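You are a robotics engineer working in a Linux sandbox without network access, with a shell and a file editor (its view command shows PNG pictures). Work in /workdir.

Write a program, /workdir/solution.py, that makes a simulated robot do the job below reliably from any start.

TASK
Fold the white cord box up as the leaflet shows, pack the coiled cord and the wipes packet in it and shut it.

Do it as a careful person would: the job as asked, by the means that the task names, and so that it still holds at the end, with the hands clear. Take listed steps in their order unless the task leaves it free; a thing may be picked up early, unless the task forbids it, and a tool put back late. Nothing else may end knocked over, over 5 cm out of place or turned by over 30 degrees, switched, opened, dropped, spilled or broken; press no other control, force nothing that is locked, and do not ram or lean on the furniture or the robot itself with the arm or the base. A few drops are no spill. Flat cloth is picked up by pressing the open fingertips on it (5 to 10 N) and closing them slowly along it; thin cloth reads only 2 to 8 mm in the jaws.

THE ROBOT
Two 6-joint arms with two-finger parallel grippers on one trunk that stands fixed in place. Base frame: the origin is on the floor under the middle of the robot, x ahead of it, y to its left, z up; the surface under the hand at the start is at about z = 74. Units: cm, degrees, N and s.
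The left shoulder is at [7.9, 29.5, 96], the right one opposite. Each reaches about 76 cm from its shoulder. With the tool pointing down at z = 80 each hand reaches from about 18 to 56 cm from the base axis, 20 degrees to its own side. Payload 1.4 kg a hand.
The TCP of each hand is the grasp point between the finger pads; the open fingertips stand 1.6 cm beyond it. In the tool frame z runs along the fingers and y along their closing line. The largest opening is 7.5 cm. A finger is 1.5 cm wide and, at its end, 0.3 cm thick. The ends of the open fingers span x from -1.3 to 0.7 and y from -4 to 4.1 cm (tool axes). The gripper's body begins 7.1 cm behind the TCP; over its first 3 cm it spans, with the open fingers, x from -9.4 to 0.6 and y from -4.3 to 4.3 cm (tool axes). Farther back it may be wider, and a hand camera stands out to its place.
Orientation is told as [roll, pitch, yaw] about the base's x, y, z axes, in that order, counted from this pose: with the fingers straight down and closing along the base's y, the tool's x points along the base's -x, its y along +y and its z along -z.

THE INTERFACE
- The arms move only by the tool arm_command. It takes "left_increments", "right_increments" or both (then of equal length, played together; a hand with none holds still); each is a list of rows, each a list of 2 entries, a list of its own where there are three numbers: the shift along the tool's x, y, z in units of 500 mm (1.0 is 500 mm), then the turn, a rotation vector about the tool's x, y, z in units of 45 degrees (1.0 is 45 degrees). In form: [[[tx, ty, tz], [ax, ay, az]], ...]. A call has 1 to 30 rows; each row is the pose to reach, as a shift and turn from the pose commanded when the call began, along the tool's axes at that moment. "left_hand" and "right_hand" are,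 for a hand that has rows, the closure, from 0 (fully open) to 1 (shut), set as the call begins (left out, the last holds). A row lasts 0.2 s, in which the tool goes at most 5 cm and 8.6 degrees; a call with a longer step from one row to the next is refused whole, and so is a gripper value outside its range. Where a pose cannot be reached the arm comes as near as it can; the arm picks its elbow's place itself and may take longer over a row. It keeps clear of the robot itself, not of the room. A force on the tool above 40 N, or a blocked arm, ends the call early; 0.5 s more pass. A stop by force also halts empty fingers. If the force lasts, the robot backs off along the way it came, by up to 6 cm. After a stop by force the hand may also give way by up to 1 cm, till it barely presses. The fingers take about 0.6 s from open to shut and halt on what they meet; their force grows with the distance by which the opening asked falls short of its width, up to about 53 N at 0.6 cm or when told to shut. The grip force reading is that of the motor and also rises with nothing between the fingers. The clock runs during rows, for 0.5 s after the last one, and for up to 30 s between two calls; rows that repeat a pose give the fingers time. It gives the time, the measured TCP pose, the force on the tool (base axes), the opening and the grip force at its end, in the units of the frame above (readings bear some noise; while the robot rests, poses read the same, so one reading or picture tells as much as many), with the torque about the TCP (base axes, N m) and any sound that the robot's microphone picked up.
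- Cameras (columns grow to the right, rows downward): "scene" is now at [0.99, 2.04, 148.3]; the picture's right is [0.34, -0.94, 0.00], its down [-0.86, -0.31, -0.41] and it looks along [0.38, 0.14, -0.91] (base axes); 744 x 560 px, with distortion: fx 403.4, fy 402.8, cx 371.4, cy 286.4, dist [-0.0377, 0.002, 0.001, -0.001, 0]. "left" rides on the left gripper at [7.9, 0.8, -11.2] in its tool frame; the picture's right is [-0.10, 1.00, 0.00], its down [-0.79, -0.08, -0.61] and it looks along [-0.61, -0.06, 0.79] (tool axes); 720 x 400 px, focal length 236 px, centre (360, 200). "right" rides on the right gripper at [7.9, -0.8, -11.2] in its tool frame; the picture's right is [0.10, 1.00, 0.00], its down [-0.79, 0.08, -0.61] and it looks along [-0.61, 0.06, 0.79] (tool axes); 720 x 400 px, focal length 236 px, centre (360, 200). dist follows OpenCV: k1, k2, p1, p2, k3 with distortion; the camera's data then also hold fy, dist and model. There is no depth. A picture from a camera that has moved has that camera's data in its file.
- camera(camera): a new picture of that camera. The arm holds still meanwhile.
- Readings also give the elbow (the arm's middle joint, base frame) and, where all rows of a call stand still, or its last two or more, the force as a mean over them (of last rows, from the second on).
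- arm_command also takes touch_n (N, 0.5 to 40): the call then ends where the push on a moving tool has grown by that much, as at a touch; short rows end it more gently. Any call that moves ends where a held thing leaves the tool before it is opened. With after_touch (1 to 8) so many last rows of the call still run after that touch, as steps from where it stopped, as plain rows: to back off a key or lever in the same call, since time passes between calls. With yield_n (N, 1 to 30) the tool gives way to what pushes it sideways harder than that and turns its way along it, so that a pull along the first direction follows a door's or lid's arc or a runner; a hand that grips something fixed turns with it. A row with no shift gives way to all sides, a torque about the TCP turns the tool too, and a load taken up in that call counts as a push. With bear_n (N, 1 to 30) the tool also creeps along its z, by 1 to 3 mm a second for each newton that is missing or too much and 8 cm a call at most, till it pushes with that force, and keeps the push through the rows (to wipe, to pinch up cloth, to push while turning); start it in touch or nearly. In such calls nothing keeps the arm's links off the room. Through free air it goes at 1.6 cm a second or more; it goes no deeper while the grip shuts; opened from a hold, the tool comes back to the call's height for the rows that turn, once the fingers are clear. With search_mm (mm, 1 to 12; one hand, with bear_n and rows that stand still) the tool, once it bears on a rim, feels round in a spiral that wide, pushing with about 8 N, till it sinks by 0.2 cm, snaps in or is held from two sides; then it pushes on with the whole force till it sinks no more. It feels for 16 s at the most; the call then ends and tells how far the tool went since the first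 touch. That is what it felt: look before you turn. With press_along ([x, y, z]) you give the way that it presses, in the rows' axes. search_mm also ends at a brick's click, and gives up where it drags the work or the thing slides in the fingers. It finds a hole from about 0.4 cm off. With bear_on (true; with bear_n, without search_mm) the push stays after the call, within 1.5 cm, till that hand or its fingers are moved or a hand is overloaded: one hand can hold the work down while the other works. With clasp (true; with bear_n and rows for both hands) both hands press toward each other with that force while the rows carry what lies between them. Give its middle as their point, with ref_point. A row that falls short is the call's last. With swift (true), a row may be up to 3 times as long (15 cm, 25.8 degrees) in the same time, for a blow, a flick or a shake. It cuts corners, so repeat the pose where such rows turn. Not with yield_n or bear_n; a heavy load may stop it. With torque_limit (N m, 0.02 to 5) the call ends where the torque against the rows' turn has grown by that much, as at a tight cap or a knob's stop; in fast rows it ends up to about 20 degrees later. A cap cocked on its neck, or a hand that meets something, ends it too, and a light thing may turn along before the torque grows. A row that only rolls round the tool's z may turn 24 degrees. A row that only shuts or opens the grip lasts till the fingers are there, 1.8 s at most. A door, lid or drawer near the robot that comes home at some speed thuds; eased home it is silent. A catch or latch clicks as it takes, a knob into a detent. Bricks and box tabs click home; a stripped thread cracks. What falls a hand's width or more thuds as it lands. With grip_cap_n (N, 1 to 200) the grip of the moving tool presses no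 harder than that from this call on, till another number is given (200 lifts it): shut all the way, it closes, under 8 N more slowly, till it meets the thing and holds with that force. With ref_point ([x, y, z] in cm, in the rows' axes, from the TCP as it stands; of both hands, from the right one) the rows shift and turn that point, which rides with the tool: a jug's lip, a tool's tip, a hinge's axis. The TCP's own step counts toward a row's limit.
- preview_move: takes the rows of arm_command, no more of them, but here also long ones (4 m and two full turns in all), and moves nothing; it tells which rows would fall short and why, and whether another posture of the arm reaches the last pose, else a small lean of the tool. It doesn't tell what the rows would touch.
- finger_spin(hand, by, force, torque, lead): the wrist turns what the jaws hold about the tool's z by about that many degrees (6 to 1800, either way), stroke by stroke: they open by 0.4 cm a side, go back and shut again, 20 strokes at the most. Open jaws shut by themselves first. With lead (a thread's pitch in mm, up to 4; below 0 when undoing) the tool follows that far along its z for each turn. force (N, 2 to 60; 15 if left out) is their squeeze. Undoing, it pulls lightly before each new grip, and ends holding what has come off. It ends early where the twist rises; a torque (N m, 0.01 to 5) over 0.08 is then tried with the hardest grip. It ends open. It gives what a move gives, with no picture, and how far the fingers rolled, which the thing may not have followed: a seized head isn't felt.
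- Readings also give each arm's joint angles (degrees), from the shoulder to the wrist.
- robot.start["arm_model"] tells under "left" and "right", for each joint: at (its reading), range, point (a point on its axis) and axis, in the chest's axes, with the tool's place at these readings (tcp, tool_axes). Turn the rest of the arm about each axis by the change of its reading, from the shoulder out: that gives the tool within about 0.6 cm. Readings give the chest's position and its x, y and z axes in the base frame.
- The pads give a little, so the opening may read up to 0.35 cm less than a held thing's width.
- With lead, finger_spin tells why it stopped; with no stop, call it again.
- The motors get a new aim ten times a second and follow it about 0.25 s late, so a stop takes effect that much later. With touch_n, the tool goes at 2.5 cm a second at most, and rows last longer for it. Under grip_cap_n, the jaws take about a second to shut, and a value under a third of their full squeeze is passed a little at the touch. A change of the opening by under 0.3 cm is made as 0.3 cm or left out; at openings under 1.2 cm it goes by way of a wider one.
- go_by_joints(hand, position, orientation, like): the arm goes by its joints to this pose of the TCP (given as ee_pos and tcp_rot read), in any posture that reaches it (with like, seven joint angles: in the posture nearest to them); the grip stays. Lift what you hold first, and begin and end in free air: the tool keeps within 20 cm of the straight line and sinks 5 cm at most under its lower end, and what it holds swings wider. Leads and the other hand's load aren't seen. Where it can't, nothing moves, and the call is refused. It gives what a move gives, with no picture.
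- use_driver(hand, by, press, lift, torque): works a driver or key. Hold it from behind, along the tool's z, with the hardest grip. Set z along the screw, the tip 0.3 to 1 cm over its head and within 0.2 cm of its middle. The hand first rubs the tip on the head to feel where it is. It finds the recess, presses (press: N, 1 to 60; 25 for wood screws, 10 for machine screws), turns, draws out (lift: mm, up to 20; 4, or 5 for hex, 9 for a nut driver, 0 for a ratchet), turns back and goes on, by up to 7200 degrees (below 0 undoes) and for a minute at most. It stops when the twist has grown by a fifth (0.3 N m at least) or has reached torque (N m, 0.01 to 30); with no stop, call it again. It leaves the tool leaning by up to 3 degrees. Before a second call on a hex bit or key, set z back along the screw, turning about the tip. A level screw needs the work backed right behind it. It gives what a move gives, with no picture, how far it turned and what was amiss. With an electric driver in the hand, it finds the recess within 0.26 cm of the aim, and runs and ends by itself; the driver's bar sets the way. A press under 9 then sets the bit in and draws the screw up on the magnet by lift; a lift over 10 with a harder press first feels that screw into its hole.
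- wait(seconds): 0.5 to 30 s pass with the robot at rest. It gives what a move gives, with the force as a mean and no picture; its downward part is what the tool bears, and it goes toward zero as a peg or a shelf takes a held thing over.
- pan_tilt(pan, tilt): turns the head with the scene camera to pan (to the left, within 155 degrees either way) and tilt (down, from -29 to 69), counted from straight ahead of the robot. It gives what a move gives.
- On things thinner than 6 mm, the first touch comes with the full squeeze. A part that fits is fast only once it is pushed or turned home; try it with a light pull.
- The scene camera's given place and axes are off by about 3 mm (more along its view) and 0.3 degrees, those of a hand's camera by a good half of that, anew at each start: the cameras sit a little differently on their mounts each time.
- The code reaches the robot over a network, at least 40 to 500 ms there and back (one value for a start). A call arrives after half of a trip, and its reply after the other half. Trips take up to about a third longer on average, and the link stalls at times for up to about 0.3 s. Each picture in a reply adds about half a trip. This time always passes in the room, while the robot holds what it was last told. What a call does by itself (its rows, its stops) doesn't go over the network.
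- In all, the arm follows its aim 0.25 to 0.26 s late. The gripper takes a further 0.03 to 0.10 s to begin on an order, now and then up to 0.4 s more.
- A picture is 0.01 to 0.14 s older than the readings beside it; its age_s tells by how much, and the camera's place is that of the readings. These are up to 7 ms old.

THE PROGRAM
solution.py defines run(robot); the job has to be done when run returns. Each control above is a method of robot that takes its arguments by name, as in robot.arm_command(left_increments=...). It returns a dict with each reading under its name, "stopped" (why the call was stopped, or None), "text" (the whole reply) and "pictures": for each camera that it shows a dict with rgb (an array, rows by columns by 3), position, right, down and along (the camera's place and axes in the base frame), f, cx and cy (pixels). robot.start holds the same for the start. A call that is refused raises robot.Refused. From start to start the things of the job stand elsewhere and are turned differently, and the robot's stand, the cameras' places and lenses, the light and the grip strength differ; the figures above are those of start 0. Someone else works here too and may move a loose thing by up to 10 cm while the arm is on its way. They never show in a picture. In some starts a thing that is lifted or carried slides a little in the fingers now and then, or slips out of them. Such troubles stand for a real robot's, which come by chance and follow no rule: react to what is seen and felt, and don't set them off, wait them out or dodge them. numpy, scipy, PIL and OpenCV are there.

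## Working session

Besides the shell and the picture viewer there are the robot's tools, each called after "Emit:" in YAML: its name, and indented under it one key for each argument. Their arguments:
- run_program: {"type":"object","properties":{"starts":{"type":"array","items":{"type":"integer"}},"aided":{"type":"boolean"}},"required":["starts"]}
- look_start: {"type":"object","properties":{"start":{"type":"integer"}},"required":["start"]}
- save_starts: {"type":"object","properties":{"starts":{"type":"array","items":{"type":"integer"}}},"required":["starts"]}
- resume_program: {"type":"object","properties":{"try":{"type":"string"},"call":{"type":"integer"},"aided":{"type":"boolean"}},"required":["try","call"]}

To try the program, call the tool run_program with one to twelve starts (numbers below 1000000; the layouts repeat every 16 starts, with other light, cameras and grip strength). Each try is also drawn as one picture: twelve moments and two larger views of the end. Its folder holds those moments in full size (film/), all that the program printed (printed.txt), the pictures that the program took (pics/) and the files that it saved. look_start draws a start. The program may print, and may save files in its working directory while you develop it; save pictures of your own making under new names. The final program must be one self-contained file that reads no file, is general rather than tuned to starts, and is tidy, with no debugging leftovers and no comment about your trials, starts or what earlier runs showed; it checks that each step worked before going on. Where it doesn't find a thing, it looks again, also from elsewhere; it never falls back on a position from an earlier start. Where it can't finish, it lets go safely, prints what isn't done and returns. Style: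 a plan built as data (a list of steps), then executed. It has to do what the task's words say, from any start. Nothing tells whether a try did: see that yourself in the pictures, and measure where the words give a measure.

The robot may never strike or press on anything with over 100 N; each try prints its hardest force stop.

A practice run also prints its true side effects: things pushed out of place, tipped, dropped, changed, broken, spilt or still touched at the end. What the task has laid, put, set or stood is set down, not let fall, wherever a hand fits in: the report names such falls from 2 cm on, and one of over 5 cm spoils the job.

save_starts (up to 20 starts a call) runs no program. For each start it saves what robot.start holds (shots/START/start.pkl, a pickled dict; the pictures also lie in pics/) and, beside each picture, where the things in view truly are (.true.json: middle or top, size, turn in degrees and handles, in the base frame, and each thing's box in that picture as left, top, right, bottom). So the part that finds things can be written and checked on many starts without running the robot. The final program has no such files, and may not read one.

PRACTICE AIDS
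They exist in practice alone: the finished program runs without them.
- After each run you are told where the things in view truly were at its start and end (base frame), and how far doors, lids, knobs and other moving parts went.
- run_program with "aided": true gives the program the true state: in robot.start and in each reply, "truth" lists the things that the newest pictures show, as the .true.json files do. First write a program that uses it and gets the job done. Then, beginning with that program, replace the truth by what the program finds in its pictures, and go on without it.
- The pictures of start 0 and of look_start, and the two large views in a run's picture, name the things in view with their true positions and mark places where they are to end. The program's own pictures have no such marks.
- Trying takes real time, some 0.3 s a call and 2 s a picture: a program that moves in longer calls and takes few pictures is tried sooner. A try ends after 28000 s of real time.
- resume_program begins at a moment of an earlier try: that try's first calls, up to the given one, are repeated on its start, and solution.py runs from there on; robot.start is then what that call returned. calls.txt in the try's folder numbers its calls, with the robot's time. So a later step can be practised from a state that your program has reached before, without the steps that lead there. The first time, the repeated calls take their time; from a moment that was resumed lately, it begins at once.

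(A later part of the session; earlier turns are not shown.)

```bash
cd /workdir && ls && wc -l src/*.py && cat mk.sh && cat src/g_fold.py
```

```text
ba.py
ba2.py
body.py
e1.py
err.py
err2.py
final.py
fits.pkl
head.py
kin.py
lg.sh
lib0.py
lib1.py
mk.sh
mock.py
mos.py
old
per.py
pics
reach.py
reach2.py
rl.sh
runs
shots
sl.sh
solution.py
src
start0
sub.py
t1.py
t2.py
t3.py
v
vis.py
   97 src/a_geom.py
  153 src/b_arm.py
  116 src/c_card.py
  268 src/d_see.py
  166 src/e_rig.py
  176 src/f_job.py
  294 src/g_fold.py
  239 src/h_pack.py
   59 src/i_plan.py
  117 src/x_dev.py
 1685 total
# mk.sh final | mk.sh [checkpoint file] ; env STOP, MAXFAIL, EXP
cat src/[a-i]_*.py > final.py
if [ "$1" = final ]; then cp final.py solution.py; python3 -c "import solution"; exit; fi
cat final.py src/x_dev.py $EXP > solution.py
echo "STOP=${STOP:-100};MAXFAIL=${MAXFAIL:-4}" >> solution.py
python3 - "$1" <<'Q'
import sys,base64,zlib,pickle
f=sys.argv[1]
if f:
    b=open(f,'rb').read();print('resume at call',pickle.loads(b)['n'])
    open('solution.py','a').write('\nSTATE=%r\n'%base64.b64encode(zlib.compress(b)))
else: open('solution.py','a').write('\nSTATE=None\n')
Q
cd /tmp && python3 -c "import runpy;runpy.run_path('/workdir/solution.py')"


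# ---------------------------------------------------------------- folding

SIDE_UPRIGHT = 86                           # degrees, of a side while it is pinched
CREASING = 12                               # seconds for which a fold is held, so that it takes a set
ROLLED = {"left side": 89, "right side": 89, "front wall": 89, "wall top": 82, "inner wall": 97}
ROLL = ("front wall", "wall top", "inner wall")
SHUT = {"back wall": 89, "lid": 92, "lid flap": 86}


class Folder(Hands):
    """The leaflet's steps. Card springs back, so each fold is taken well past its final angle."""

    def fold_side(self, side):
        name, other = side + " side", OTHER[side]
        self.guesses = [{name: 0}, {name: 40}, {name: 80}]
        if self.angles.get(name, 0) < 25:
            self.hold(other, *((4.0, 7.9, lean(), 13, 3) if other + " side" in self.angles else (4.5, 12.8, lean(-10), 14)))
            self.pry_side(side)
            self.hold_at_once(other, 0, 2, lean(-20), 20)
        else:
            self.hold(other, 0, 2, lean(-20), 20)
            self.go(side, ((0, 16, 8), lean(-30)), ((0, 15, 1.2), lean(-55)), grips={side: 0})

        def at(angle, force):
            v, w = polar(3.3, angle) + polar(0.45, angle - 90)
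            return (0, 8.42 + v, max(0.15 + w, 0.3)), lean(-55 + angle / 15), (0, *polar(force, angle + 90))
        self.go(side, *[at(angle, 5) for angle in steps(15, 145, 10)], step=0.6)
        self.rig.wait(CREASING)
        self.go(side, *[at(angle, 0) for angle in steps(135, 55, 10)], step=0.8)
        self.confirm(name, 66, 96)

    def pry_side(self, side):
        """Lift the side's cut edge by friction, and turn a fingertip in under it."""
        u, v, push, slant = 4.0, 13.1, (0, -8, 0), turn((0, 0, 1), -20)

        def corner(tip, rotation, push=NO_PUSH):
            return tip, rotation, push, FAR_CORNER
        self.go(side, corner((u, v + 1.5, 7), slant @ DOWN), corner((u, v + 1, 2), slant @ DOWN), grips={side: 0})
        self.rig.settle(side)
        self.go(side, corner((u, v + 0.6, 0), slant @ DOWN, (0, 0, -2)), corner((u, v, 0), slant @ DOWN, (0, -8, -2)),
                corner((u, v, 2), slant @ DOWN, push), step=0.4)
        self.go(side, *[corner((u, v, 2), rotation, push) for rotation in (
            slant @ lean(0, -30), slant @ lean(-36, -30), lean(-36, -30), lean(-50, -30))], swing=3)
        self.go(side, corner((u - 2, v - 0.5, 1.8), lean(-56, -25), (0, -6, 0)),
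                corner((u - 5, v - 1.5, 1.3), lean(-60, -10), (0, -4, 0)),
                ((0, v - 2.3, 1.0), lean(-60), (0, -3, 0)), ((1, v - 2.3, 1.0), lean(-60)), step=0.4, swing=3)

    def fold_ear(self, wall, end):
        name, ahead, outward = "%s %s ear" % (wall, end), 1 if end == "back" else -1, SIGN[wall]
        side, flipped = wall if end == "back" else "right", name == "right front ear"

        def at(angle, hand_angle=0):
            """The tool pose that pinches the ear from above. Flipped, the fingers' sloping edges face its hinge."""
            hand_angle = max(angle, hand_angle)
            axes, panel = (self.box @ panel_poses({wall + " side": SIDE_UPRIGHT, name: a})[name] for a in (hand_angle, angle))
            radial, upward = ahead * axes[:3, 0], outward * axes[:3, 1]
            tilt = 5 if flipped else np.interp(hand_angle, (100, 160), (0, 15))
            rotation = np.c_[-radial, np.cross(upward, radial), -upward] @ turn((0, 1, 0), tilt) @ turn((0, 0, 1), 180 * flipped)
            return finger_pose(apply(panel, (ahead * 10.1, outward * (10.7 if flipped else 10.1), CARD / 2)), rotation)
        now = self.measure(name) if name in self.angles else 0
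        self.hold(OTHER[side], *((16, 6.5, lean(-25)) if end == "back" else (0, 15, lean(-20))), 16)
        first = self.first_reachable(side, now + np.arange(0, 60, 3), lambda a: (up(6) @ at(now, a), at(now, a), at(a)))
        self.follow(side, [self.within_reach(side, up(6) @ at(60)), up(6) @ at(now, first)], grips={side: 5}, step=4, swing=8)
        self.follow(side, [at(now, first)])
        self.rig.settle(side)
        self.follow(side, [at(first)], grips={side: 0}, step=0.4, rest=3, grip_cap_n=200)
        self.rig.grip(side, 0)
        self.angles[name] = now
        self.check_pinch(side, name)
        self.follow(side, [at(angle) for angle in steps(first, 120, 8)])
        last = self.first_reachable(side, range(165, 120, -3), lambda a: [at(a)])
        self.follow(side, [at(angle) for angle in steps(120, last, 8)], rest=10)
        self.check_pinch(side, name)
        self.follow(side, [at(angle) for angle in steps(last, 93 if end == "back" else 84, 8)])
        self.rig.grip(side, 2.5)
        self.angles[name] = 91
        self.confirm(name, 78, 102)

    def side_grip(self, u, flipped=False):
        """The tool's pose, in the box frame, that pinches the standing right side."""
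        panel = panel_poses({"right side": SIDE_UPRIGHT})["right side"]
        along, upward = panel[:3, 0], -panel[:3, 1]
        rotation = np.c_[-along, np.cross(upward, along), -upward] @ turn((0, 0, 1), 180 * flipped) @ turn((0, 1, 0), -15)
        return finger_pose(apply(panel, (u, -10.4, CARD / 2)), rotation)

    def front_grip(self, height=2.0):
        """The same for the rolled front wall."""
        return finger_pose((-5.95, 0, height), lean(0, 0, -90))

    def reach_under_front(self):
        """Tip the tray by its far side, so that a fingertip can slip under the flat front wall."""
        self.go("right", ((2, 19, 8), lean(-30)), ((2, 19, 2.5), lean(-52)), grips={"right": 0})
        grip = self.side_grip(2.0, flipped=True)
        self.take_wall("left", grip, 3.5, 200)
        tilts = [self.box @ hinge_pose(np.array([0, 8.42, 0]), (1, 0, 0), -angle) @ grip for angle in steps(0, 16, 4)]
        self.follow("left", [self.within_reach("left", tilt) for tilt in tilts])
        self.go("right", ((2, 17, 1.0), lean(-52)), ((2, 14, 1.0), lean(-52)), step=1.0)
        self.follow("left", [self.within_reach("left", tilt) for tilt in tilts[:0:-1]])
        self.rig.grip("left", 3)

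    def roll_front_wall(self):
        side = "right"
        self.guesses = [dict(zip(ROLL, angles)) for angles in ((0, 0, 0), (10, 5, 4), (50, 0, 0), (56, 30, 2), (56, 58, 2))] + [ROLLED]

        def rising(angle):
            y, w = polar(8.6, angle) + polar(0.4, angle - 90)
            return (0, 6.27 + y, 0.15 + w), lean(np.interp(angle, (15, 60, 85), (-50, -32, -5))), (0, *polar(2, angle + 90))

        def rolling(*angles):
            """The leading fingertip on the inner wall, and an opening at which the other one clears the front wall."""
            u, _, w = apply(panel_poses(dict(zip(ROLL, angles)))["inner wall"], (-15.1, 0, -0.1))
            opening = 6.75 + u if angles[2] > 20 else 5.8
            return self.spot(side, (0, -u, w - 0.3 * min(1, angles[2] / 12)), lean(-3), NO_PUSH, (0, -opening / 2 - 0.1, 0)).pose, opening

        def press(limit, *states):
            for state in states:
                self.rig.press_to(side, *rolling(*state), limit=limit, within=0.3)
        if self.angles.get("front wall", 0) > 83:
            return self.angles.update(ROLLED)
        if self.angles.get("front wall", 0) < 25:
            self.reach_under_front()
            self.hold_at_once("left", -1.5, 1.5, lean(-30), 20)
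            expect(self.measure("front wall") > 3, "the fingertip is not under the front wall")
            self.go(side, *[rising(angle) for angle in steps(15, 83, 8)], step=0.8)
            self.rig.move({side: [Spot(rolling(82, 5, 5)[0], self.rig.arms[side].push)]}, {side: 5.8}, step=0.8)
            press(10, (92, 15, 10), (93, 30, 12))
        else:
            self.hold("left", -1.5, 1.5, lean(-30), 20)
            self.go(side, ((0, 17, 12), lean(-3)), ((0, 17, 7.3), lean(-3)), grips={side: 5.8})
        press(10, (94, 44, 12), (94, 58, 12))
        # The wall pushes the ears in and wedges between them. Drawing it out frees them, and creases its top.
        for _ in range(3):
            press(10, (86, 72, 12), (76, 84, 12), (66, 94, 12), (56, 104, 12))
            self.rig.wait(CREASING)
            self.follow(side, [rolling(*state)[0] for state in ((58, 85, 8), (62, 58, 3), (72, 56, 3), (80, 56, 3))], step=0.6)
            press(18, (83, 66, 8), (83, 80, 12), (84, 92, 14), (86, 92, 26), (87, 92, 40), (88, 92, 54), (88, 92, 66))
            self.rig.wait(2)
            if self.rig.tip_error(side)[2] < 0.8:
                break
        expect(self.rig.tip_error(side)[2] < 0.8, "the inner wall does not go down")
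        self.ease(side)
        self.withdraw("left", 8)
        self.aside("left")
        for opening in (2.1, 1.4):
            self.rig.press_to(side, self.spot(side, (0, 6.45 - opening / 2, 1.7), lean()).pose, opening, limit=6, within=0.3)
        self.seat_tabs(side, self.box @ self.front_grip(1.7))
        self.confirm("front wall", 83, 97)
        self.angles.update(ROLLED)

    def seat_tabs(self, side, tool):
        """Pinch the rolled wall and let up by degrees, till the tabs catch in the mouths of their slots."""
        for _ in range(10):
            self.follow(side, [tool])
            self.rig.grip(side, 0.85, grip_cap_n=200)
            self.rig.move({side: [Spot(tool, (0, 0, -10))]}, rest=2)
            self.rig.grip(side, 1.25)
            self.follow(side, [tool], grips={side: 2}, rest=3)
            if self.rig.grip(side, 0, grip_cap_n=2) < 1.1:
                break
        self.rig.grip(side, 6.5, grip_cap_n=200)

    def click_tabs(self):
        """Press on top of the rolled wall, which drives its tabs into their slots in the floor."""
        side, upright = "right", lean(0, 0, -90)
        for v in (0, 4.5, -4.5):
            if self.rig.clicks >= 2:
                break
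            self.approach({side: [finger_pose((-5.9, v, 8), upright)]}, 0)
            self.follow(side, [self.box @ finger_pose((-5.9, v, 5.9), upright)])
            self.rig.settle(side, within=0.15)
            tool = self.box @ finger_pose((-5.9, v, 5.1), upright)
            self.rig.move({side: [Spot(tool), Spot(tool, (0, 0, -15))]}, step=0.4, rest=2)
            if self.rig.clicks < 2:
                self.rig.move({side: [Spot(tool, (0, 0, -27))]}, rest=5)
            self.rise(side)
        expect(self.rig.clicks >= 2, "the tabs have not clicked")
        self.aside()

    def raise_lid(self):
        side, grip = "left", self.front_grip()
        self.guesses = [{"back wall": angle, "lid": 0} for angle in (0, 20, 32, 44)] + [{"back wall": 5, "lid": 4}]
        self.go(side, ((0, 30, 8), lean(-30)), ((0, 29, 2.5), lean(-50)), grips={side: 0})
        if self.angles.get("back wall", 0) < 10:
            self.take_wall("right", grip, 4, 20)
            tilts = [self.box @ hinge_pose(np.array([-6.4, 0, 0]), (0, 1, 0), -angle) @ grip for angle in steps(0, 10, 3)]
            self.follow("right", tilts)
            self.go(side, ((0, 27, 1.0), lean(-50)), ((0, 24, 1.0), lean(-50)), step=1.0)
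            self.follow("right", tilts[:0:-1])
            self.rig.grip("right", 3.5, grip_cap_n=200)
        self.hold_at_once("right", -1.5, -1, lean(-20), 20)

        def rising(angle, force):
            y, w = polar(17.6, angle) + polar(0.4, angle - 90)
            return (0, 6.23 + y, 0.15 + w), lean(np.interp(angle, (10, 60, 95), (-50, -45, -35))), (0, *polar(force, angle + 90))
        self.go(side, *[rising(angle, 1.5) for angle in steps(8, 97, 5)], step=1.2)
        self.rig.wait(CREASING)
        self.go(side, *[rising(angle, 0) for angle in steps(92, 38, 5)], step=1.2)
        self.go(side, ((0, 26, 12), lean(-45)))
        self.confirm("back wall", 33, 60)

    def fold_wing(self, wall):
        side, name, outward = "left", wall + " lid wing", SIGN[wall]
        now = self.measure(name) if name in self.angles else 0
        self.hold("right", -1.5, -1, lean(-20), 20)
        rest = self.angles["back wall"]

        def at(angle, back_wall=65, hand_angle=0):
            """The tool pose that pinches the wing from the lid's free edge."""
            hand_angle = max(angle, hand_angle)
            axes, panel = (self.box @ panel_poses({"back wall": back_wall, name: a})[name] for a in (hand_angle, angle))
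            radial, upward = outward * axes[:3, 1], axes[:3, 0]
            rotation = np.c_[-radial, np.cross(upward, radial), -upward] @ turn((0, 1, 0), np.interp(hand_angle, (100, 160), (0, 12)))
            return finger_pose(apply(panel, (18.6, outward * 10.4, CARD / 2)), rotation)
        first = self.first_reachable(side, now + np.arange(0, 60, 3),
                                     lambda a: (at(now, rest, a) @ back(7), at(now, rest, a), at(a, rest)))
        self.follow(side, [at(now, rest, 70) @ back(9), at(now, rest, first) @ back(7)], grips={side: 6})
        self.follow(side, [at(now, rest, first)])
        self.rig.settle(side)
        self.follow(side, [at(first, rest)], grips={side: 0}, step=0.4, rest=3, grip_cap_n=200)
        self.rig.grip(side, 0)
        self.angles[name] = now
        self.check_pinch(side, name)
        self.follow(side, [at(angle, np.interp(angle, (first, max(first, 90)), (rest, 65))) for angle in steps(first, 120, 8)])
        last = self.first_reachable(side, range(156, 120, -3), lambda a: [at(a)])
        self.follow(side, [at(angle) for angle in steps(120, last, 8)])
        self.rig.wait(CREASING)
        self.check_pinch(side, name)
        self.follow(side, [at(angle, np.interp(angle, (90, last), (rest, 65))) for angle in steps(last, 90, 8)])
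        self.rig.grip(side, 3)
        self.withdraw(side, 8)
        self.angles[name] = 88
        self.confirm(name, 82, 104)

    def fold_flap(self):
        """The flap is creased only lightly: its spring against the front wall is what keeps the lid shut."""
        side, name = "left", "lid flap"
        self.hold("right", -1.5, -0.8, lean(-28), 20)
        rest, now = self.angles["back wall"], self.angles.get(name, 0)

        def at(angle, back_wall):
            panel = self.box @ panel_poses({"back wall": back_wall, name: angle})[name]
            upward, across = panel[:3, 0], panel[:3, 1]
            return finger_pose(apply(panel, (23.9, 0, CARD / 2)), np.c_[across, np.cross(across, upward), -upward])
        self.follow(side, [self.within_reach(side, at(30, rest) @ back(8)), at(now, rest) @ back(5), at(now, rest)], grips={side: 5})
        self.rig.settle(side)
        self.rig.grip(side, 0, grip_cap_n=200)
        self.check_pinch(side, name)
        self.angles[name] = 30
        lowered = self.first_reachable(side, range(26, 8, -2), lambda back_wall: [at(102, back_wall + 2)])
        self.follow(side, [at(40, 40), at(80, 32), at(102, lowered)], step=1, swing=4, rest=5)
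        self.check_pinch(side, name)
        self.follow(side, [at(80, 32), at(58, rest)], step=1, swing=4)
        self.rig.grip(side, 3)
        self.withdraw(side, 5)
        self.angles[name] = 55
        self.confirm("back wall", 30, 60)

    def shut_lid(self):
        side = "left"
        self.approach({"right": [self.grip_at("right", (-3.5, 7, 9), lean(-58))]}, 0)
        self.go("right", ((-3.5, 5.85, 6), lean(-58)))
        self.rig.settle("right", within=0.15)
        self.go("right", ((-3.5, 5.85, 5.1), lean(-58)), ((-3.5, 5.85, 5.1), lean(-58), (0, 0, -8)), step=0.4)
        self.locate()
        rest = self.angles["back wall"]
        self.guesses = [SHUT] + [{"back wall": wall, "lid": lid, "lid flap": 60} for wall in (45, 55) for lid in (0, 20, 45)]

        def at(back_wall, lid, flap, roll, gap=-0.35):
            """The leading fingertip on the flap, and the opening at which the other one is on the lid."""
            poses = panel_poses({"back wall": back_wall, "lid": lid, "lid flap": flap})
            point = apply(poses["lid flap"], (25.6, 0, -gap))
            across = np.array([np.cos(np.radians(roll)), 0, np.sin(np.radians(roll))])
            opening = min(6, apply(inverse(poses["lid"]), point)[2] / -(poses["lid"][:3, 2] @ across)) if flap > 90 else 5.5
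            return self.spot(side, (0, point[0], point[2]), lean(roll), NO_PUSH, (0, -opening / 2, 0)).pose, opening

        def on_lid(angle, radius, roll):
            u, _, w = apply(panel_poses({"back wall": 90, "lid": angle})["lid"], (10.92 + radius, 0, 0))
            return Spot(self.spot(side, (0, u, w), lean(roll), NO_PUSH, (0, opening / 2, 0)).pose, (0, 0, -4))
        self.follow(side, [at(rest, 0, 58, -45, 4)[0], at(rest, 0, 58, -45, 0.5)[0]], grips={side: 5.5})
        for state in ((55, 0, 55, -35), (62, 3, 60, -28), (68, 4, 72, -24), (72, 5, 88, -22), (80, 7, 97, -20),
                      (89, 12, 100, -14), (90, 24, 102, -6), (90, 36, 104, 2), (90, 48, 106, 9),
                      (89, 56, 110, 13), (88, 64, 112, 15), (87, 70, 112, 15), (87, 75, 108, 15)):
            tool, opening = at(*state)
            self.rig.press_to(side, tool, opening, limit=10)
        self.rig.move({side: [on_lid(78, 6.6, 8), on_lid(82, 7.2, 0)]}, step=0.6)
        self.withdraw("right", 8)
        self.rig.move({side: [on_lid(86, 7.4, -6), on_lid(89, 7.5, -12)]}, step=0.6, rest=3)
        self.rise(side, 12)
        self.aside()
        self.rig.wait(3)
        self.locate()
        expect(self.angles["back wall"] + self.angles["lid"] > 172, "the lid stands open")
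```

```bash
cd /workdir && cat src/h_pack.py src/i_plan.py src/x_dev.py
```

```text
# ---------------------------------------------------------------- carrying and packing

SIGHTS = (((2, 6, 10), (0, 0, 0)), ((6, 10, 5), (-35, 0, 0)), ((-2, 9, 4.5), (-25, -10, -40)),
          ((2, 2, 4.5), (-20, 0, 30)), ((-2, 3, 4.5), (-10, -15, 0)), ((8, 6, 4.5), (-10, -20, -20)))
STEEP_SIGHTS = (((-1, 12, 6), (-55, 0, 0)), ((-3, 6, 4), (0, 0, 45)), ((1, 7, 4), (0, 0, -90)), ((1, 5, 4), (0, 0, -150)))
CLASPS = (4.0, -4.5)                        # where along its sides the flat blank may be clasped


class Thing:
    """What goes in the box: which hand takes it, where and how (in its own frame), and its place in the box."""

    def __init__(self, side, tip, pitch, opening, width, half_size, parking, packed):
        self.side, self.tip, self.pitch, self.opening, self.width = side, tip, pitch, opening, width
        self.footprint = np.array([(x, y, 0) for x in (-1, 0, 1) for y in (-1, 0, 1)]) * (*half_size, 0)
        self.parking, self.packed = parking, packed


THINGS = {
    "cord": Thing("left", (0, -CORD_RADIUS, 0.3), 0, 4.0, CORD_WALL, (4.2, 4.2), (47, 42), flat_pose(0.6, -3.0, 180, CARD)),
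    "wipes": Thing("right", (0, 0, 0.45), -10, 6.5, WIPES_SIZE[1], (3.5, 3.3), (52, -22), flat_pose(-0.3, 4.75, 0, CARD)),
}


class Job(Folder):
    """Lays out the work, moves the box between its working places, and packs it."""

    def __init__(self, robot):
        super().__init__(robot)
        self.table = None
        self.places = {}
        self.loose = list(THINGS)
        self.taken_from = None              # (hand, tool pose) while the cord or the wipes are held

    def survey(self):
        self.rig.move({side: [Spot(ASIDE[side])] for side in HANDS}, step=4)
        self.locate()
        self.rig.camera_lift += camera_lift(self.view, self.box)
        self.locate()
        self.table = table = Table(self.view, self.box)
        x = max(33, table.near + 7)
        self.places = {"flat": flat_pose(np.clip(33, table.near + 4, table.far - 28), max(0, table.right + 21), 0, TABLE_Z),
                       "sideways": flat_pose(x, -1, 90, TABLE_Z),
                       "farther out": flat_pose(max(x, 38), -6, 90, TABLE_Z),
                       "packing": flat_pose(x, 3 + 0.85 * (x - 33), 90, TABLE_Z)}
        for name in THINGS:
            self.find(name)

    def sight_hand(self, side, sights):
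        """The arm's readings are some degrees off: learn by how much from the hand's pictures of the flat blank."""
        self.locate()
        before, arm = self.box, self.rig.arms[side]
        frame = flat_pose(*np.clip(self.box[:2, 3], (35, -3), (41, 6)), 0, TABLE_Z) @ mirror(side)
        known, served = len(arm.sightings), 0
        for tip, angles in sights:
            tool = self.leant(side, frame @ finger_pose(tip, rpy(*angles)) @ mirror(side), 20)
            if tool is not None:
                self.follow(side, [tool], grips={side: 7.5}, step=4, swing=8)
                served += self.rig.sight(side, self.box, {})
        self.aside()
        self.locate()
        if not close_to(before, self.box, 0.2, 0.5):
            del arm.sightings[known:]
            raise Failure("the blank has been moved")
        expect(served >= len(sights) - 2, "the %s hand's camera does not make out the blank" % side)

    # ------------------------------------------------------------ the box

    def arrange(self, place):
        """See that the box stands at a working place, with nothing lying in the way of the work to come."""
        goal = self.places[place]
        for _ in range(7):
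            self.locate()
            if any(self.clear_away(name, place) for name in self.loose):
                continue
            if close_to(self.box, goal, 2.0, 4.5):
                return
            if self.angles.get("right side", 0) < 45:
                self.carry_blank(goal)
            elif self.angles.get("inner wall", 0) < 70:
                self.slide_box(goal, self.side_grip(0), 3.5, 200)
            else:
                self.slide_box(goal, self.front_grip(), 4, 20)
            self.aside()
        raise Failure("the box does not come to its working place")

    def way(self, start, goal):
        """The box's poses from one place to another, kept off the leaflet."""
        way = between(start, goal, 0.8, 2)
        ends = [max(corners[:, 0].max() for corners in panel_corners(box, self.angles)) for box in [start] + way]
        far = max(self.table.far - 1, ends[0], ends[-1])
        return [pose((min(0, far - end), 0, 0)) @ box for box, end in zip(way, ends[1:])]

    def carry_blank(self, goal):
        """Clasp the flat blank by two opposite edges and carry it as far toward the goal as the hands reach."""
        def grip(side, box, clasp, gap, height):
            twist = -0.4 * SIGN[side] * heading(box)
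            return mirror(side) @ finger_pose((clasp, 13.27 + gap, height), lean(-5, 0, twist)) @ mirror(side)

        def fits(box, clasp):
            tools = {side: box @ grip(side, box, clasp, 0, 1.2) for side in HANDS}
            return all(tool[0, 3] > 24 and self.leant(side, tool, 20) is not None for side, tool in tools.items())

        def go(spots, **options):
            """spots: (the blank's pose, gap, height, inward push, downward push)"""
            self.rig.move({side: [Spot(self.within_reach(side, box @ grip(side, box, clasp, gap, height)),
                                       box[:3, :3] @ (0, -SIGN[side] * inward, -downward))
                                  for box, gap, height, inward, downward in spots] for side in HANDS}, **options)
        abreast = pose((0, goal[1, 3] - self.box[1, 3], 0)) @ self.box
        ways = self.way(self.box, goal), self.way(self.box, abreast) + self.way(abreast, goal)
        choices = [(clasp, list(takewhile(lambda box: fits(box, clasp), [self.box] + way))) for clasp in CLASPS for way in ways]
        choices = [(clasp, way) for clasp, way in choices if len(way) > 1]
        expect(choices, "the hands cannot clasp the blank where it lies")
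        clasp, way = min(choices, key=lambda choice: len(between(choice[1][-1], goal, 0.8, 2)))
        self.approach({side: [grip(side, self.box, clasp, 1, 7)] for side in HANDS}, 0)
        start, end = self.box, way[-1]
        go([(start, 1, 1.5, 0, 0)])
        self.rig.settle(*HANDS)
        go([(start, 0.7, -0.1, 0, 3), (start, 0, -0.1, 8, 3), (start, 0, 1.2, 8, 0)], step=0.4)
        go([(box, 0, 1.2, 8, 0) for box in way[1:]])
        go([(end, 0, 0.3, 8, 0), (end, 0.3, 0.3, 0, 0), (end, 1, 0.6, 0, 0)], step=0.4)
        self.box = end

    def slide_box(self, goal, grip, opening, force):
        self.take_wall("right", grip, opening, force)
        self.follow("right", [self.within_reach("right", up(0.35) @ box @ grip) for box in [self.box] + self.way(self.box, goal)])
        self.follow("right", [self.within_reach("right", goal @ grip)])
        self.rig.grip("right", opening - 0.5, grip_cap_n=200)
        self.box = goal

    # ------------------------------------------------------------ the cord and the wipes

    def spot_thing(self, name, view, lift=0.0):
        """The thing's pose in a view, turned to suit the hand that takes it; or None."""
        found = find_cord(view, lift) if name == "cord" else find_wipes(view, self.table.cells, lift)
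        return found if found is None or -85 < heading(found) < 95 else found @ flat_pose(0, 0, 180)

    def find(self, name):
        """Look in the last picture, then through the hands, then with the head turned."""
        views = chain([self.view], map(self.rig.hand_view, HANDS), map(self.rig.scene_view, HEAD_TURNS[::-1]))
        found = next((found for found in (self.spot_thing(name, view) for view in views) if found is not None), None)
        expect(found is not None, "the %s cannot be seen" % name)
        return found

    def clear_away(self, name, place):
        """Move a thing out of the space that the card and the hands will sweep. Tells if it had to be moved."""
        thing, lying, boxes = THINGS[name], self.find(name), [self.box]
        for goal in [place] + ["sideways"] * (place == "flat"):
            boxes += self.way(boxes[-1], self.places[goal])
        hands = apply(self.places["flat"], [(-20, 29, 0), (13, 29, 0), (13, -29, 0), (-20, -29, 0)])
        swept = on_map([hands] + [corners for box in boxes[::2] for corners in panel_corners(box, self.angles)])
        bare = find_mat(self.view) | (np.linalg.norm(MAP - lying[:3, 3], axis=2) < 6.5)
        room = np.minimum(distance_to(swept | (MAP[..., 0] < 29)), distance_to(~bare) + 1)
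        sites = MAP[np.linalg.norm(MAP[..., :2] - thing.parking, axis=2) < 22]
        sites = sites[np.linalg.norm(sites[:, :2] - self.rig.arms[thing.side].points[0, :2], axis=1) < 49.5]
        clearances = np.minimum(look_up(room, sites[:, None] + thing.footprint).min(axis=1), 3.5)
        best = np.argmax(clearances - 0.03 * np.linalg.norm(sites[:, :2] - thing.parking, axis=1))
        if look_up(room, apply(lying, thing.footprint)).min() > min(1.5, clearances[best] - 1):
            return False
        grip = self.pick_up(name, lying, 0)
        self.put_down(name, [pose(sites[best]) @ grip], thing.opening)
        return True

    def pick_up(self, name, lying, pitch):
        """Gives the tool's pose in the thing's frame."""
        thing = THINGS[name]
        side, grip = thing.side, finger_pose(thing.tip, lean(0, pitch))
        for _ in range(4):
            self.follow(side, [self.within_reach(side, up(7) @ lying @ grip)], grips={side: thing.opening}, step=4, swing=8)
            before, lying = lying, self.spot_thing(name, self.rig.hand_view(side))
            expect(lying is not None, "the %s no longer lie there" % name)
            if close_to(before, lying @ flat_pose(0, 0, 180), 2, 30):
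                lying = lying @ flat_pose(0, 0, 180)
            if close_to(before, lying, 2, 30):
                break
        tool = self.within_reach(side, lying @ grip)
        self.follow(side, [self.within_reach(side, up(3) @ tool)])
        self.rig.settle(side)
        self.follow(side, [tool], step=1.0)
        self.rig.grip(side, 0, grip_cap_n=12)
        self.check_held(name)
        self.taken_from, self.rig.carrying = (side, tool), True
        self.rise(side, 8)
        return inverse(lying) @ tool

    def check_held(self, name):
        thing = THINGS[name]
        expect(-0.6 < self.rig.arms[thing.side].width - thing.width < 0.6, "the hand does not hold the " + name)

    def put_down(self, name, tools, opening):
        """Carry the thing over these tool poses, and set it down at the last."""
        side = THINGS[name].side
        self.follow(side, [self.within_reach(side, up(7) @ tool) for tool in tools])
        self.check_held(name)
        self.rig.settle(side)
        self.follow(side, [self.within_reach(side, tools[-1])], step=1.0)
        self.release(side, opening)
        self.aside()

    def release(self, side, opening):
        self.taken_from, self.rig.carrying = None, False
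        self.rig.grip(side, opening, grip_cap_n=200)
        self.rise(side)

    def is_packed(self, name):
        """Whether enough of the thing's colour shows over the box's floor."""
        colour, area = (self.view.teal, 15) if name == "cord" else (self.view.bluish, 2)
        return self.view.from_above(colour, 1.8)[on_map(panel_corners(self.box, {})[:1])].sum() * CELL ** 2 > area

    def pack(self, name):
        thing = THINGS[name]
        if name in self.loose:
            self.loose.remove(name)
        grip = self.pick_up(name, self.find(name), thing.pitch)
        self.locate()
        tool = self.box @ thing.packed @ grip
        round_the_lid = [pose((self.box[0, 3] + 14 - tool[0, 3], y - tool[1, 3], 0)) @ tool
                         for y in (self.rig.target[thing.side][1, 3], tool[1, 3])] if thing.side == "left" else []
        self.put_down(name, round_the_lid + [tool], thing.width + 1.0)
        self.locate()
        expect(self.is_packed(name), "the %s did not end in the box" % name)

    def let_go(self):
        """After a failed step: put back what is carried, free the fingers, and take the hands aside."""
        self.rig.start_over()
        if self.taken_from:
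            side, tool = self.taken_from
            self.rig.carrying = False
            if self.rig.grip(side, 0) > 0.5:
                self.rise(side)
                self.follow(side, [self.within_reach(side, up(7) @ tool), tool])
            self.release(side, min(7.5, self.rig.arms[side].width + 2))
        for side, arm in self.rig.arms.items():
            if apply(self.rig.target[side], (0, 0, TIP))[2] < TABLE_Z + 21:
                if arm.width > 0.08:
                    self.rig.grip(side, min(7.5, arm.width + 2), grip_cap_n=200)
                self.withdraw(side, 7)
        self.aside()


# ---------------------------------------------------------------- the plan

ATTEMPTS = 4
PLAN = [
    # what is done, where the box has to stand for it, how, and with what
    ("find the blank, the cord and the wipes", None, Job.survey),
    ("gauge the left hand", None, Job.sight_hand, "left", SIGHTS),
    ("gauge the right hand", None, Job.sight_hand, "right", SIGHTS),
    ("gauge the left hand in steep poses", "flat", Job.sight_hand, "left", STEEP_SIGHTS),
    ("gauge the right hand in steep poses", "flat", Job.sight_hand, "right", STEEP_SIGHTS),
    ("fold up the right side", "flat", Job.fold_side, "right"),
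    ("fold up the left side", "flat", Job.fold_side, "left"),
    ("fold in the right back ear", "flat", Job.fold_ear, "right", "back"),
    ("fold in the left back ear", "flat", Job.fold_ear, "left", "back"),
    ("fold in the left front ear", "sideways", Job.fold_ear, "left", "front"),
    ("fold in the right front ear", "sideways", Job.fold_ear, "right", "front"),
    ("roll the front wall over the ears", "sideways", Job.roll_front_wall),
    ("click the tabs home", None, Job.click_tabs),
    ("raise the back wall and the lid", "farther out", Job.raise_lid),
    ("fold the lid's right wing", "farther out", Job.fold_wing, "right"),
    ("fold the lid's left wing", "farther out", Job.fold_wing, "left"),
    ("fold the lid's flap", "farther out", Job.fold_flap),
    ("pack the cord", "packing", Job.pack, "cord"),
    ("pack the wipes", "packing", Job.pack, "wipes"),
    ("shut the lid", "packing", Job.shut_lid),
]


def attempt(job, words, place, action, *arguments):
    """Try a step once. Tells if it worked; if not, the hands have let go."""
    try:
        if place:
            job.arrange(place)
        action(job, *arguments)
        job.guesses = []
        return True
    except (Failure, job.rig.robot.Refused) as failure:
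        print("Could not %s: %s." % (words, failure))
    for _ in range(ATTEMPTS):
        try:
            job.let_go()
            break
        except (Failure, job.rig.robot.Refused) as failure:
            print("Could not let go: %s." % failure)
    return False


def execute(job, plan):
    for index, step in enumerate(plan):
        if not any(attempt(job, *step) for _ in range(ATTEMPTS)):
            print("Not done: %s." % "; ".join(words for words, *_ in plan[index:]))
            return
    print("The box is folded, packed and shut.")


def run(robot):
    execute(Job(robot), PLAN)


# ======== DEV
import pickle, time, sys, traceback
np.set_printoptions(precision=2, suppress=True, linewidth=200)
SHORT={'left side':'Ls','right side':'Rs','left front ear':'Lf','right front ear':'Rf','left back ear':'Lb','right back ear':'Rb','front wall':'F','wall top':'T','inner wall':'I','back wall':'B','lid':'D','left lid wing':'Lw','right lid wing':'Rw','lid flap':'P'}
DEV={'job':None,'truth':None,'step':-1,'t0':time.time()}
LOG=open('log.txt','w',buffering=1)
def log(*a): print(*a,file=LOG)
_print=print
def print(*a,**k):
    _print(*a,**k)
    if 'file' not in k: _print('##',*a,file=LOG)
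def truth_box(truth):
    T={t['name'][15:]:t for t in truth if t['name'].startswith('white cord box')}
    a=[];b=[]
    for n,p in (('left side',(0,8.42)),('right side',(0,-8.42)),('front wall',(-6.27,0)),('back wall',(6.23,0))):
        if n in T: a.append(p);b.append(T[n]['pivot'][:2])
    a.append((0,0));b.append(T['']['centre'][:2])
    a=np.array(a);b=np.array(b);A=a-a.mean(0);B=b-b.mean(0)
    yaw=np.degrees(np.arctan2((A[:,0]*B[:,1]-A[:,1]*B[:,0]).sum(),(A*B).sum()))
    c=b.mean(0)-turn((0,0,1),yaw)[:2,:2]@a.mean(0)
    return c[0],c[1],yaw
def told(things=False):
    tr=DEV['truth'];s=''
    if tr:
        T={t['name'][15:]:t for t in tr if t['name'].startswith('white cord box')}
        s+=' '.join('%s%.0f'%(SHORT[n],T[n]['now']) for n in SHORT if n in T and abs(T[n]['now'])>1.5)
        if '' in T: s+=' | %.1f %.1f %.1f y%.1f t%s'%(*T['']['centre'],truth_box(tr)[2],T['']['tilt'])
        if things:
            for t in tr:
                if t['name'] in('coiled cord','wipes packet'): s+=' %s(%.1f %.1f %.1f y%.0f t%s)'%(t['name'][0].upper(),*t['centre'],t['yaw'],t['tilt'])
    return s
def where():
    f=sys._getframe(2);out=[]
    while f:
        if isinstance(f.f_locals.get('self'),Hands) and f.f_code.co_name[0]!='<' and f.f_code.co_name not in('go','follow'): out.append('%s:%d'%(f.f_code.co_name,f.f_lineno))
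        f=f.f_back
    return '>'.join(x if i==len(out[:3])-1 or i==0 else x.split(':')[0] for i,x in enumerate(out[:3][::-1]))
class Counted:
    def __init__(s,robot,n=0): s.r=robot;s.n=n;s.start=robot.start;s.Refused=robot.Refused
    def __getattr__(s,k):
        f=getattr(s.r,k)
        def g(**kw):
            r=f(**kw);s.n+=1
            if r.get('truth'): DEV['truth']=r['truth']
            DEV['sides']=[h for h in HANDS if h+'_increments' in kw];DEV['kind']=k
            for l in re.findall('heard.*',r['text']): log('   SOUND',s.n,l[:100]);DEV.setdefault('sounds',[]).append((s.n,l[7:40]))
            if r.get('stopped'): log('   STOP',s.n,r['stopped'][:150])
            return r
        return g
_take=Rig.take
def take(self,reply):
    r=_take(self,reply);job=DEV['job']
    if job is not None and job.box is not None and DEV['kind']=='arm_command':
        s='';w=where()
        for h in DEV['sides']:
            a=self.arms[h];F=job.frame@mirror(h);t=np.linalg.inv(F)@a.true_pose()@[0,0,TIP,1];e=F[:3,:3].T@self.tip_error(h);p=F[:3,:3].T@a.push
            s+=' %s(%.1f %.1f %.1f) e(%.1f %.1f %.1f) p(%.0f %.0f %.0f) w%.2f'%(h[0],*t[:3],*e,*p,a.width)
        log(self.robot.n,w,s,'|',told('pack' in w or 'pick' in w or 'put_down' in w))
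    return r
Rig.take=take
_locate=Hands.locate
def locate(self):
    _locate(self)
    log(self.rig.robot.n,'LOC %.1f %.1f y%.1f'%(*self.box[:2,3],heading(self.box)),' '.join('%s%.0f'%(SHORT[n],self.angles[n]) for n in SHORT if n in self.angles),'||',told(True))
Hands.locate=locate
_sight=Rig.sight
def sight(self,side,box,angles):
    a=self.arms[side];g=a.seen_pose(a.q,a.play,a.error);ok=_sight(self,side,box,angles)
    if ok:
        d=inverse(g)@a.sightings[-1][2];e=inverse(a.seen_pose(a.q,a.play,a.error))@a.sightings[-1][2]
        log(self.robot.n,'SIGHT',side,to_rotvec(d[:3,:3]).round(1),d[:3,3].round(2),'after',to_rotvec(e[:3,:3]).round(1),e[:3,3].round(2))
    else: log(self.robot.n,'SIGHT',side,'failed')
    return ok
Rig.sight=sight
_spot=Job.spot_thing
def spot_thing(self,name,view,lift=0.0):
    f=_spot(self,name,view,lift)
    if view is not self.view or f is None or lift: log(self.rig.robot.n,'THING',name,None if f is None else '%.1f %.1f y%.0f'%(*f[:2,3],heading(f)),'||',told(True).split('|')[-1])
    return f
Job.spot_thing=spot_thing
def save(job,index):
    r=job.rig
    st=dict(n=r.robot.n,index=index,arms={s:a.__dict__ for s,a in r.arms.items()},rig={k:v for k,v in r.__dict__.items() if k not in('arms','robot')},
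            job={k:v for k,v in job.__dict__.items() if k not in('rig','view','table')},table=job.table and job.table.__dict__)
    pickle.dump(st,open('ck_%02d.pkl'%index,'wb'))
_attempt=attempt
def attempt(job,*step):
    i=[p[0] for p in PLAN].index(step[0]) if step[0] in [p[0] for p in PLAN] else 99
    log('==== step',i,step[0],'call',job.rig.robot.n,'t %.0f'%(time.time()-DEV['t0']))
    if i>=STOP: raise SystemExit
    ok=_attempt(job,*step)
    log('==== end',i,ok,told(True))
    if ok: save(job,i+1)
    else:
        DEV['fails']=DEV.get('fails',0)+1;print('  at call',job.rig.robot.n,told());save(job,100+i)
        if DEV['fails']>=MAXFAIL: raise SystemExit
    return ok
def run(robot):
    if STATE:
        import base64,zlib
        st=pickle.loads(zlib.decompress(base64.b64decode(STATE)))
        job=Job.__new__(Job);job.__dict__.update(st['job']);job.view=None
        job.table=Table.__new__(Table);job.table.__dict__.update(st['table'])
        rig=job.rig=Rig.__new__(Rig);rig.__dict__.update(st['rig']);rig.robot=Counted(robot,st['n']);rig.arms={}
        for s,d in st['arms'].items():
            rig.arms[s]=Arm.__new__(Arm);rig.arms[s].__dict__.update(d)
        first=st['index']%100
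    else: job=Job(Counted(robot));first=0
    DEV['job']=job
    try:
        if 'exp' in globals(): exp(job,first)
        else: execute(job,PLAN[first:])
    except SystemExit: pass
    except Exception: print(traceback.format_exc()[-900:])
    print('calls',job.rig.robot.n,told(True),DEV.get('sounds'))
```

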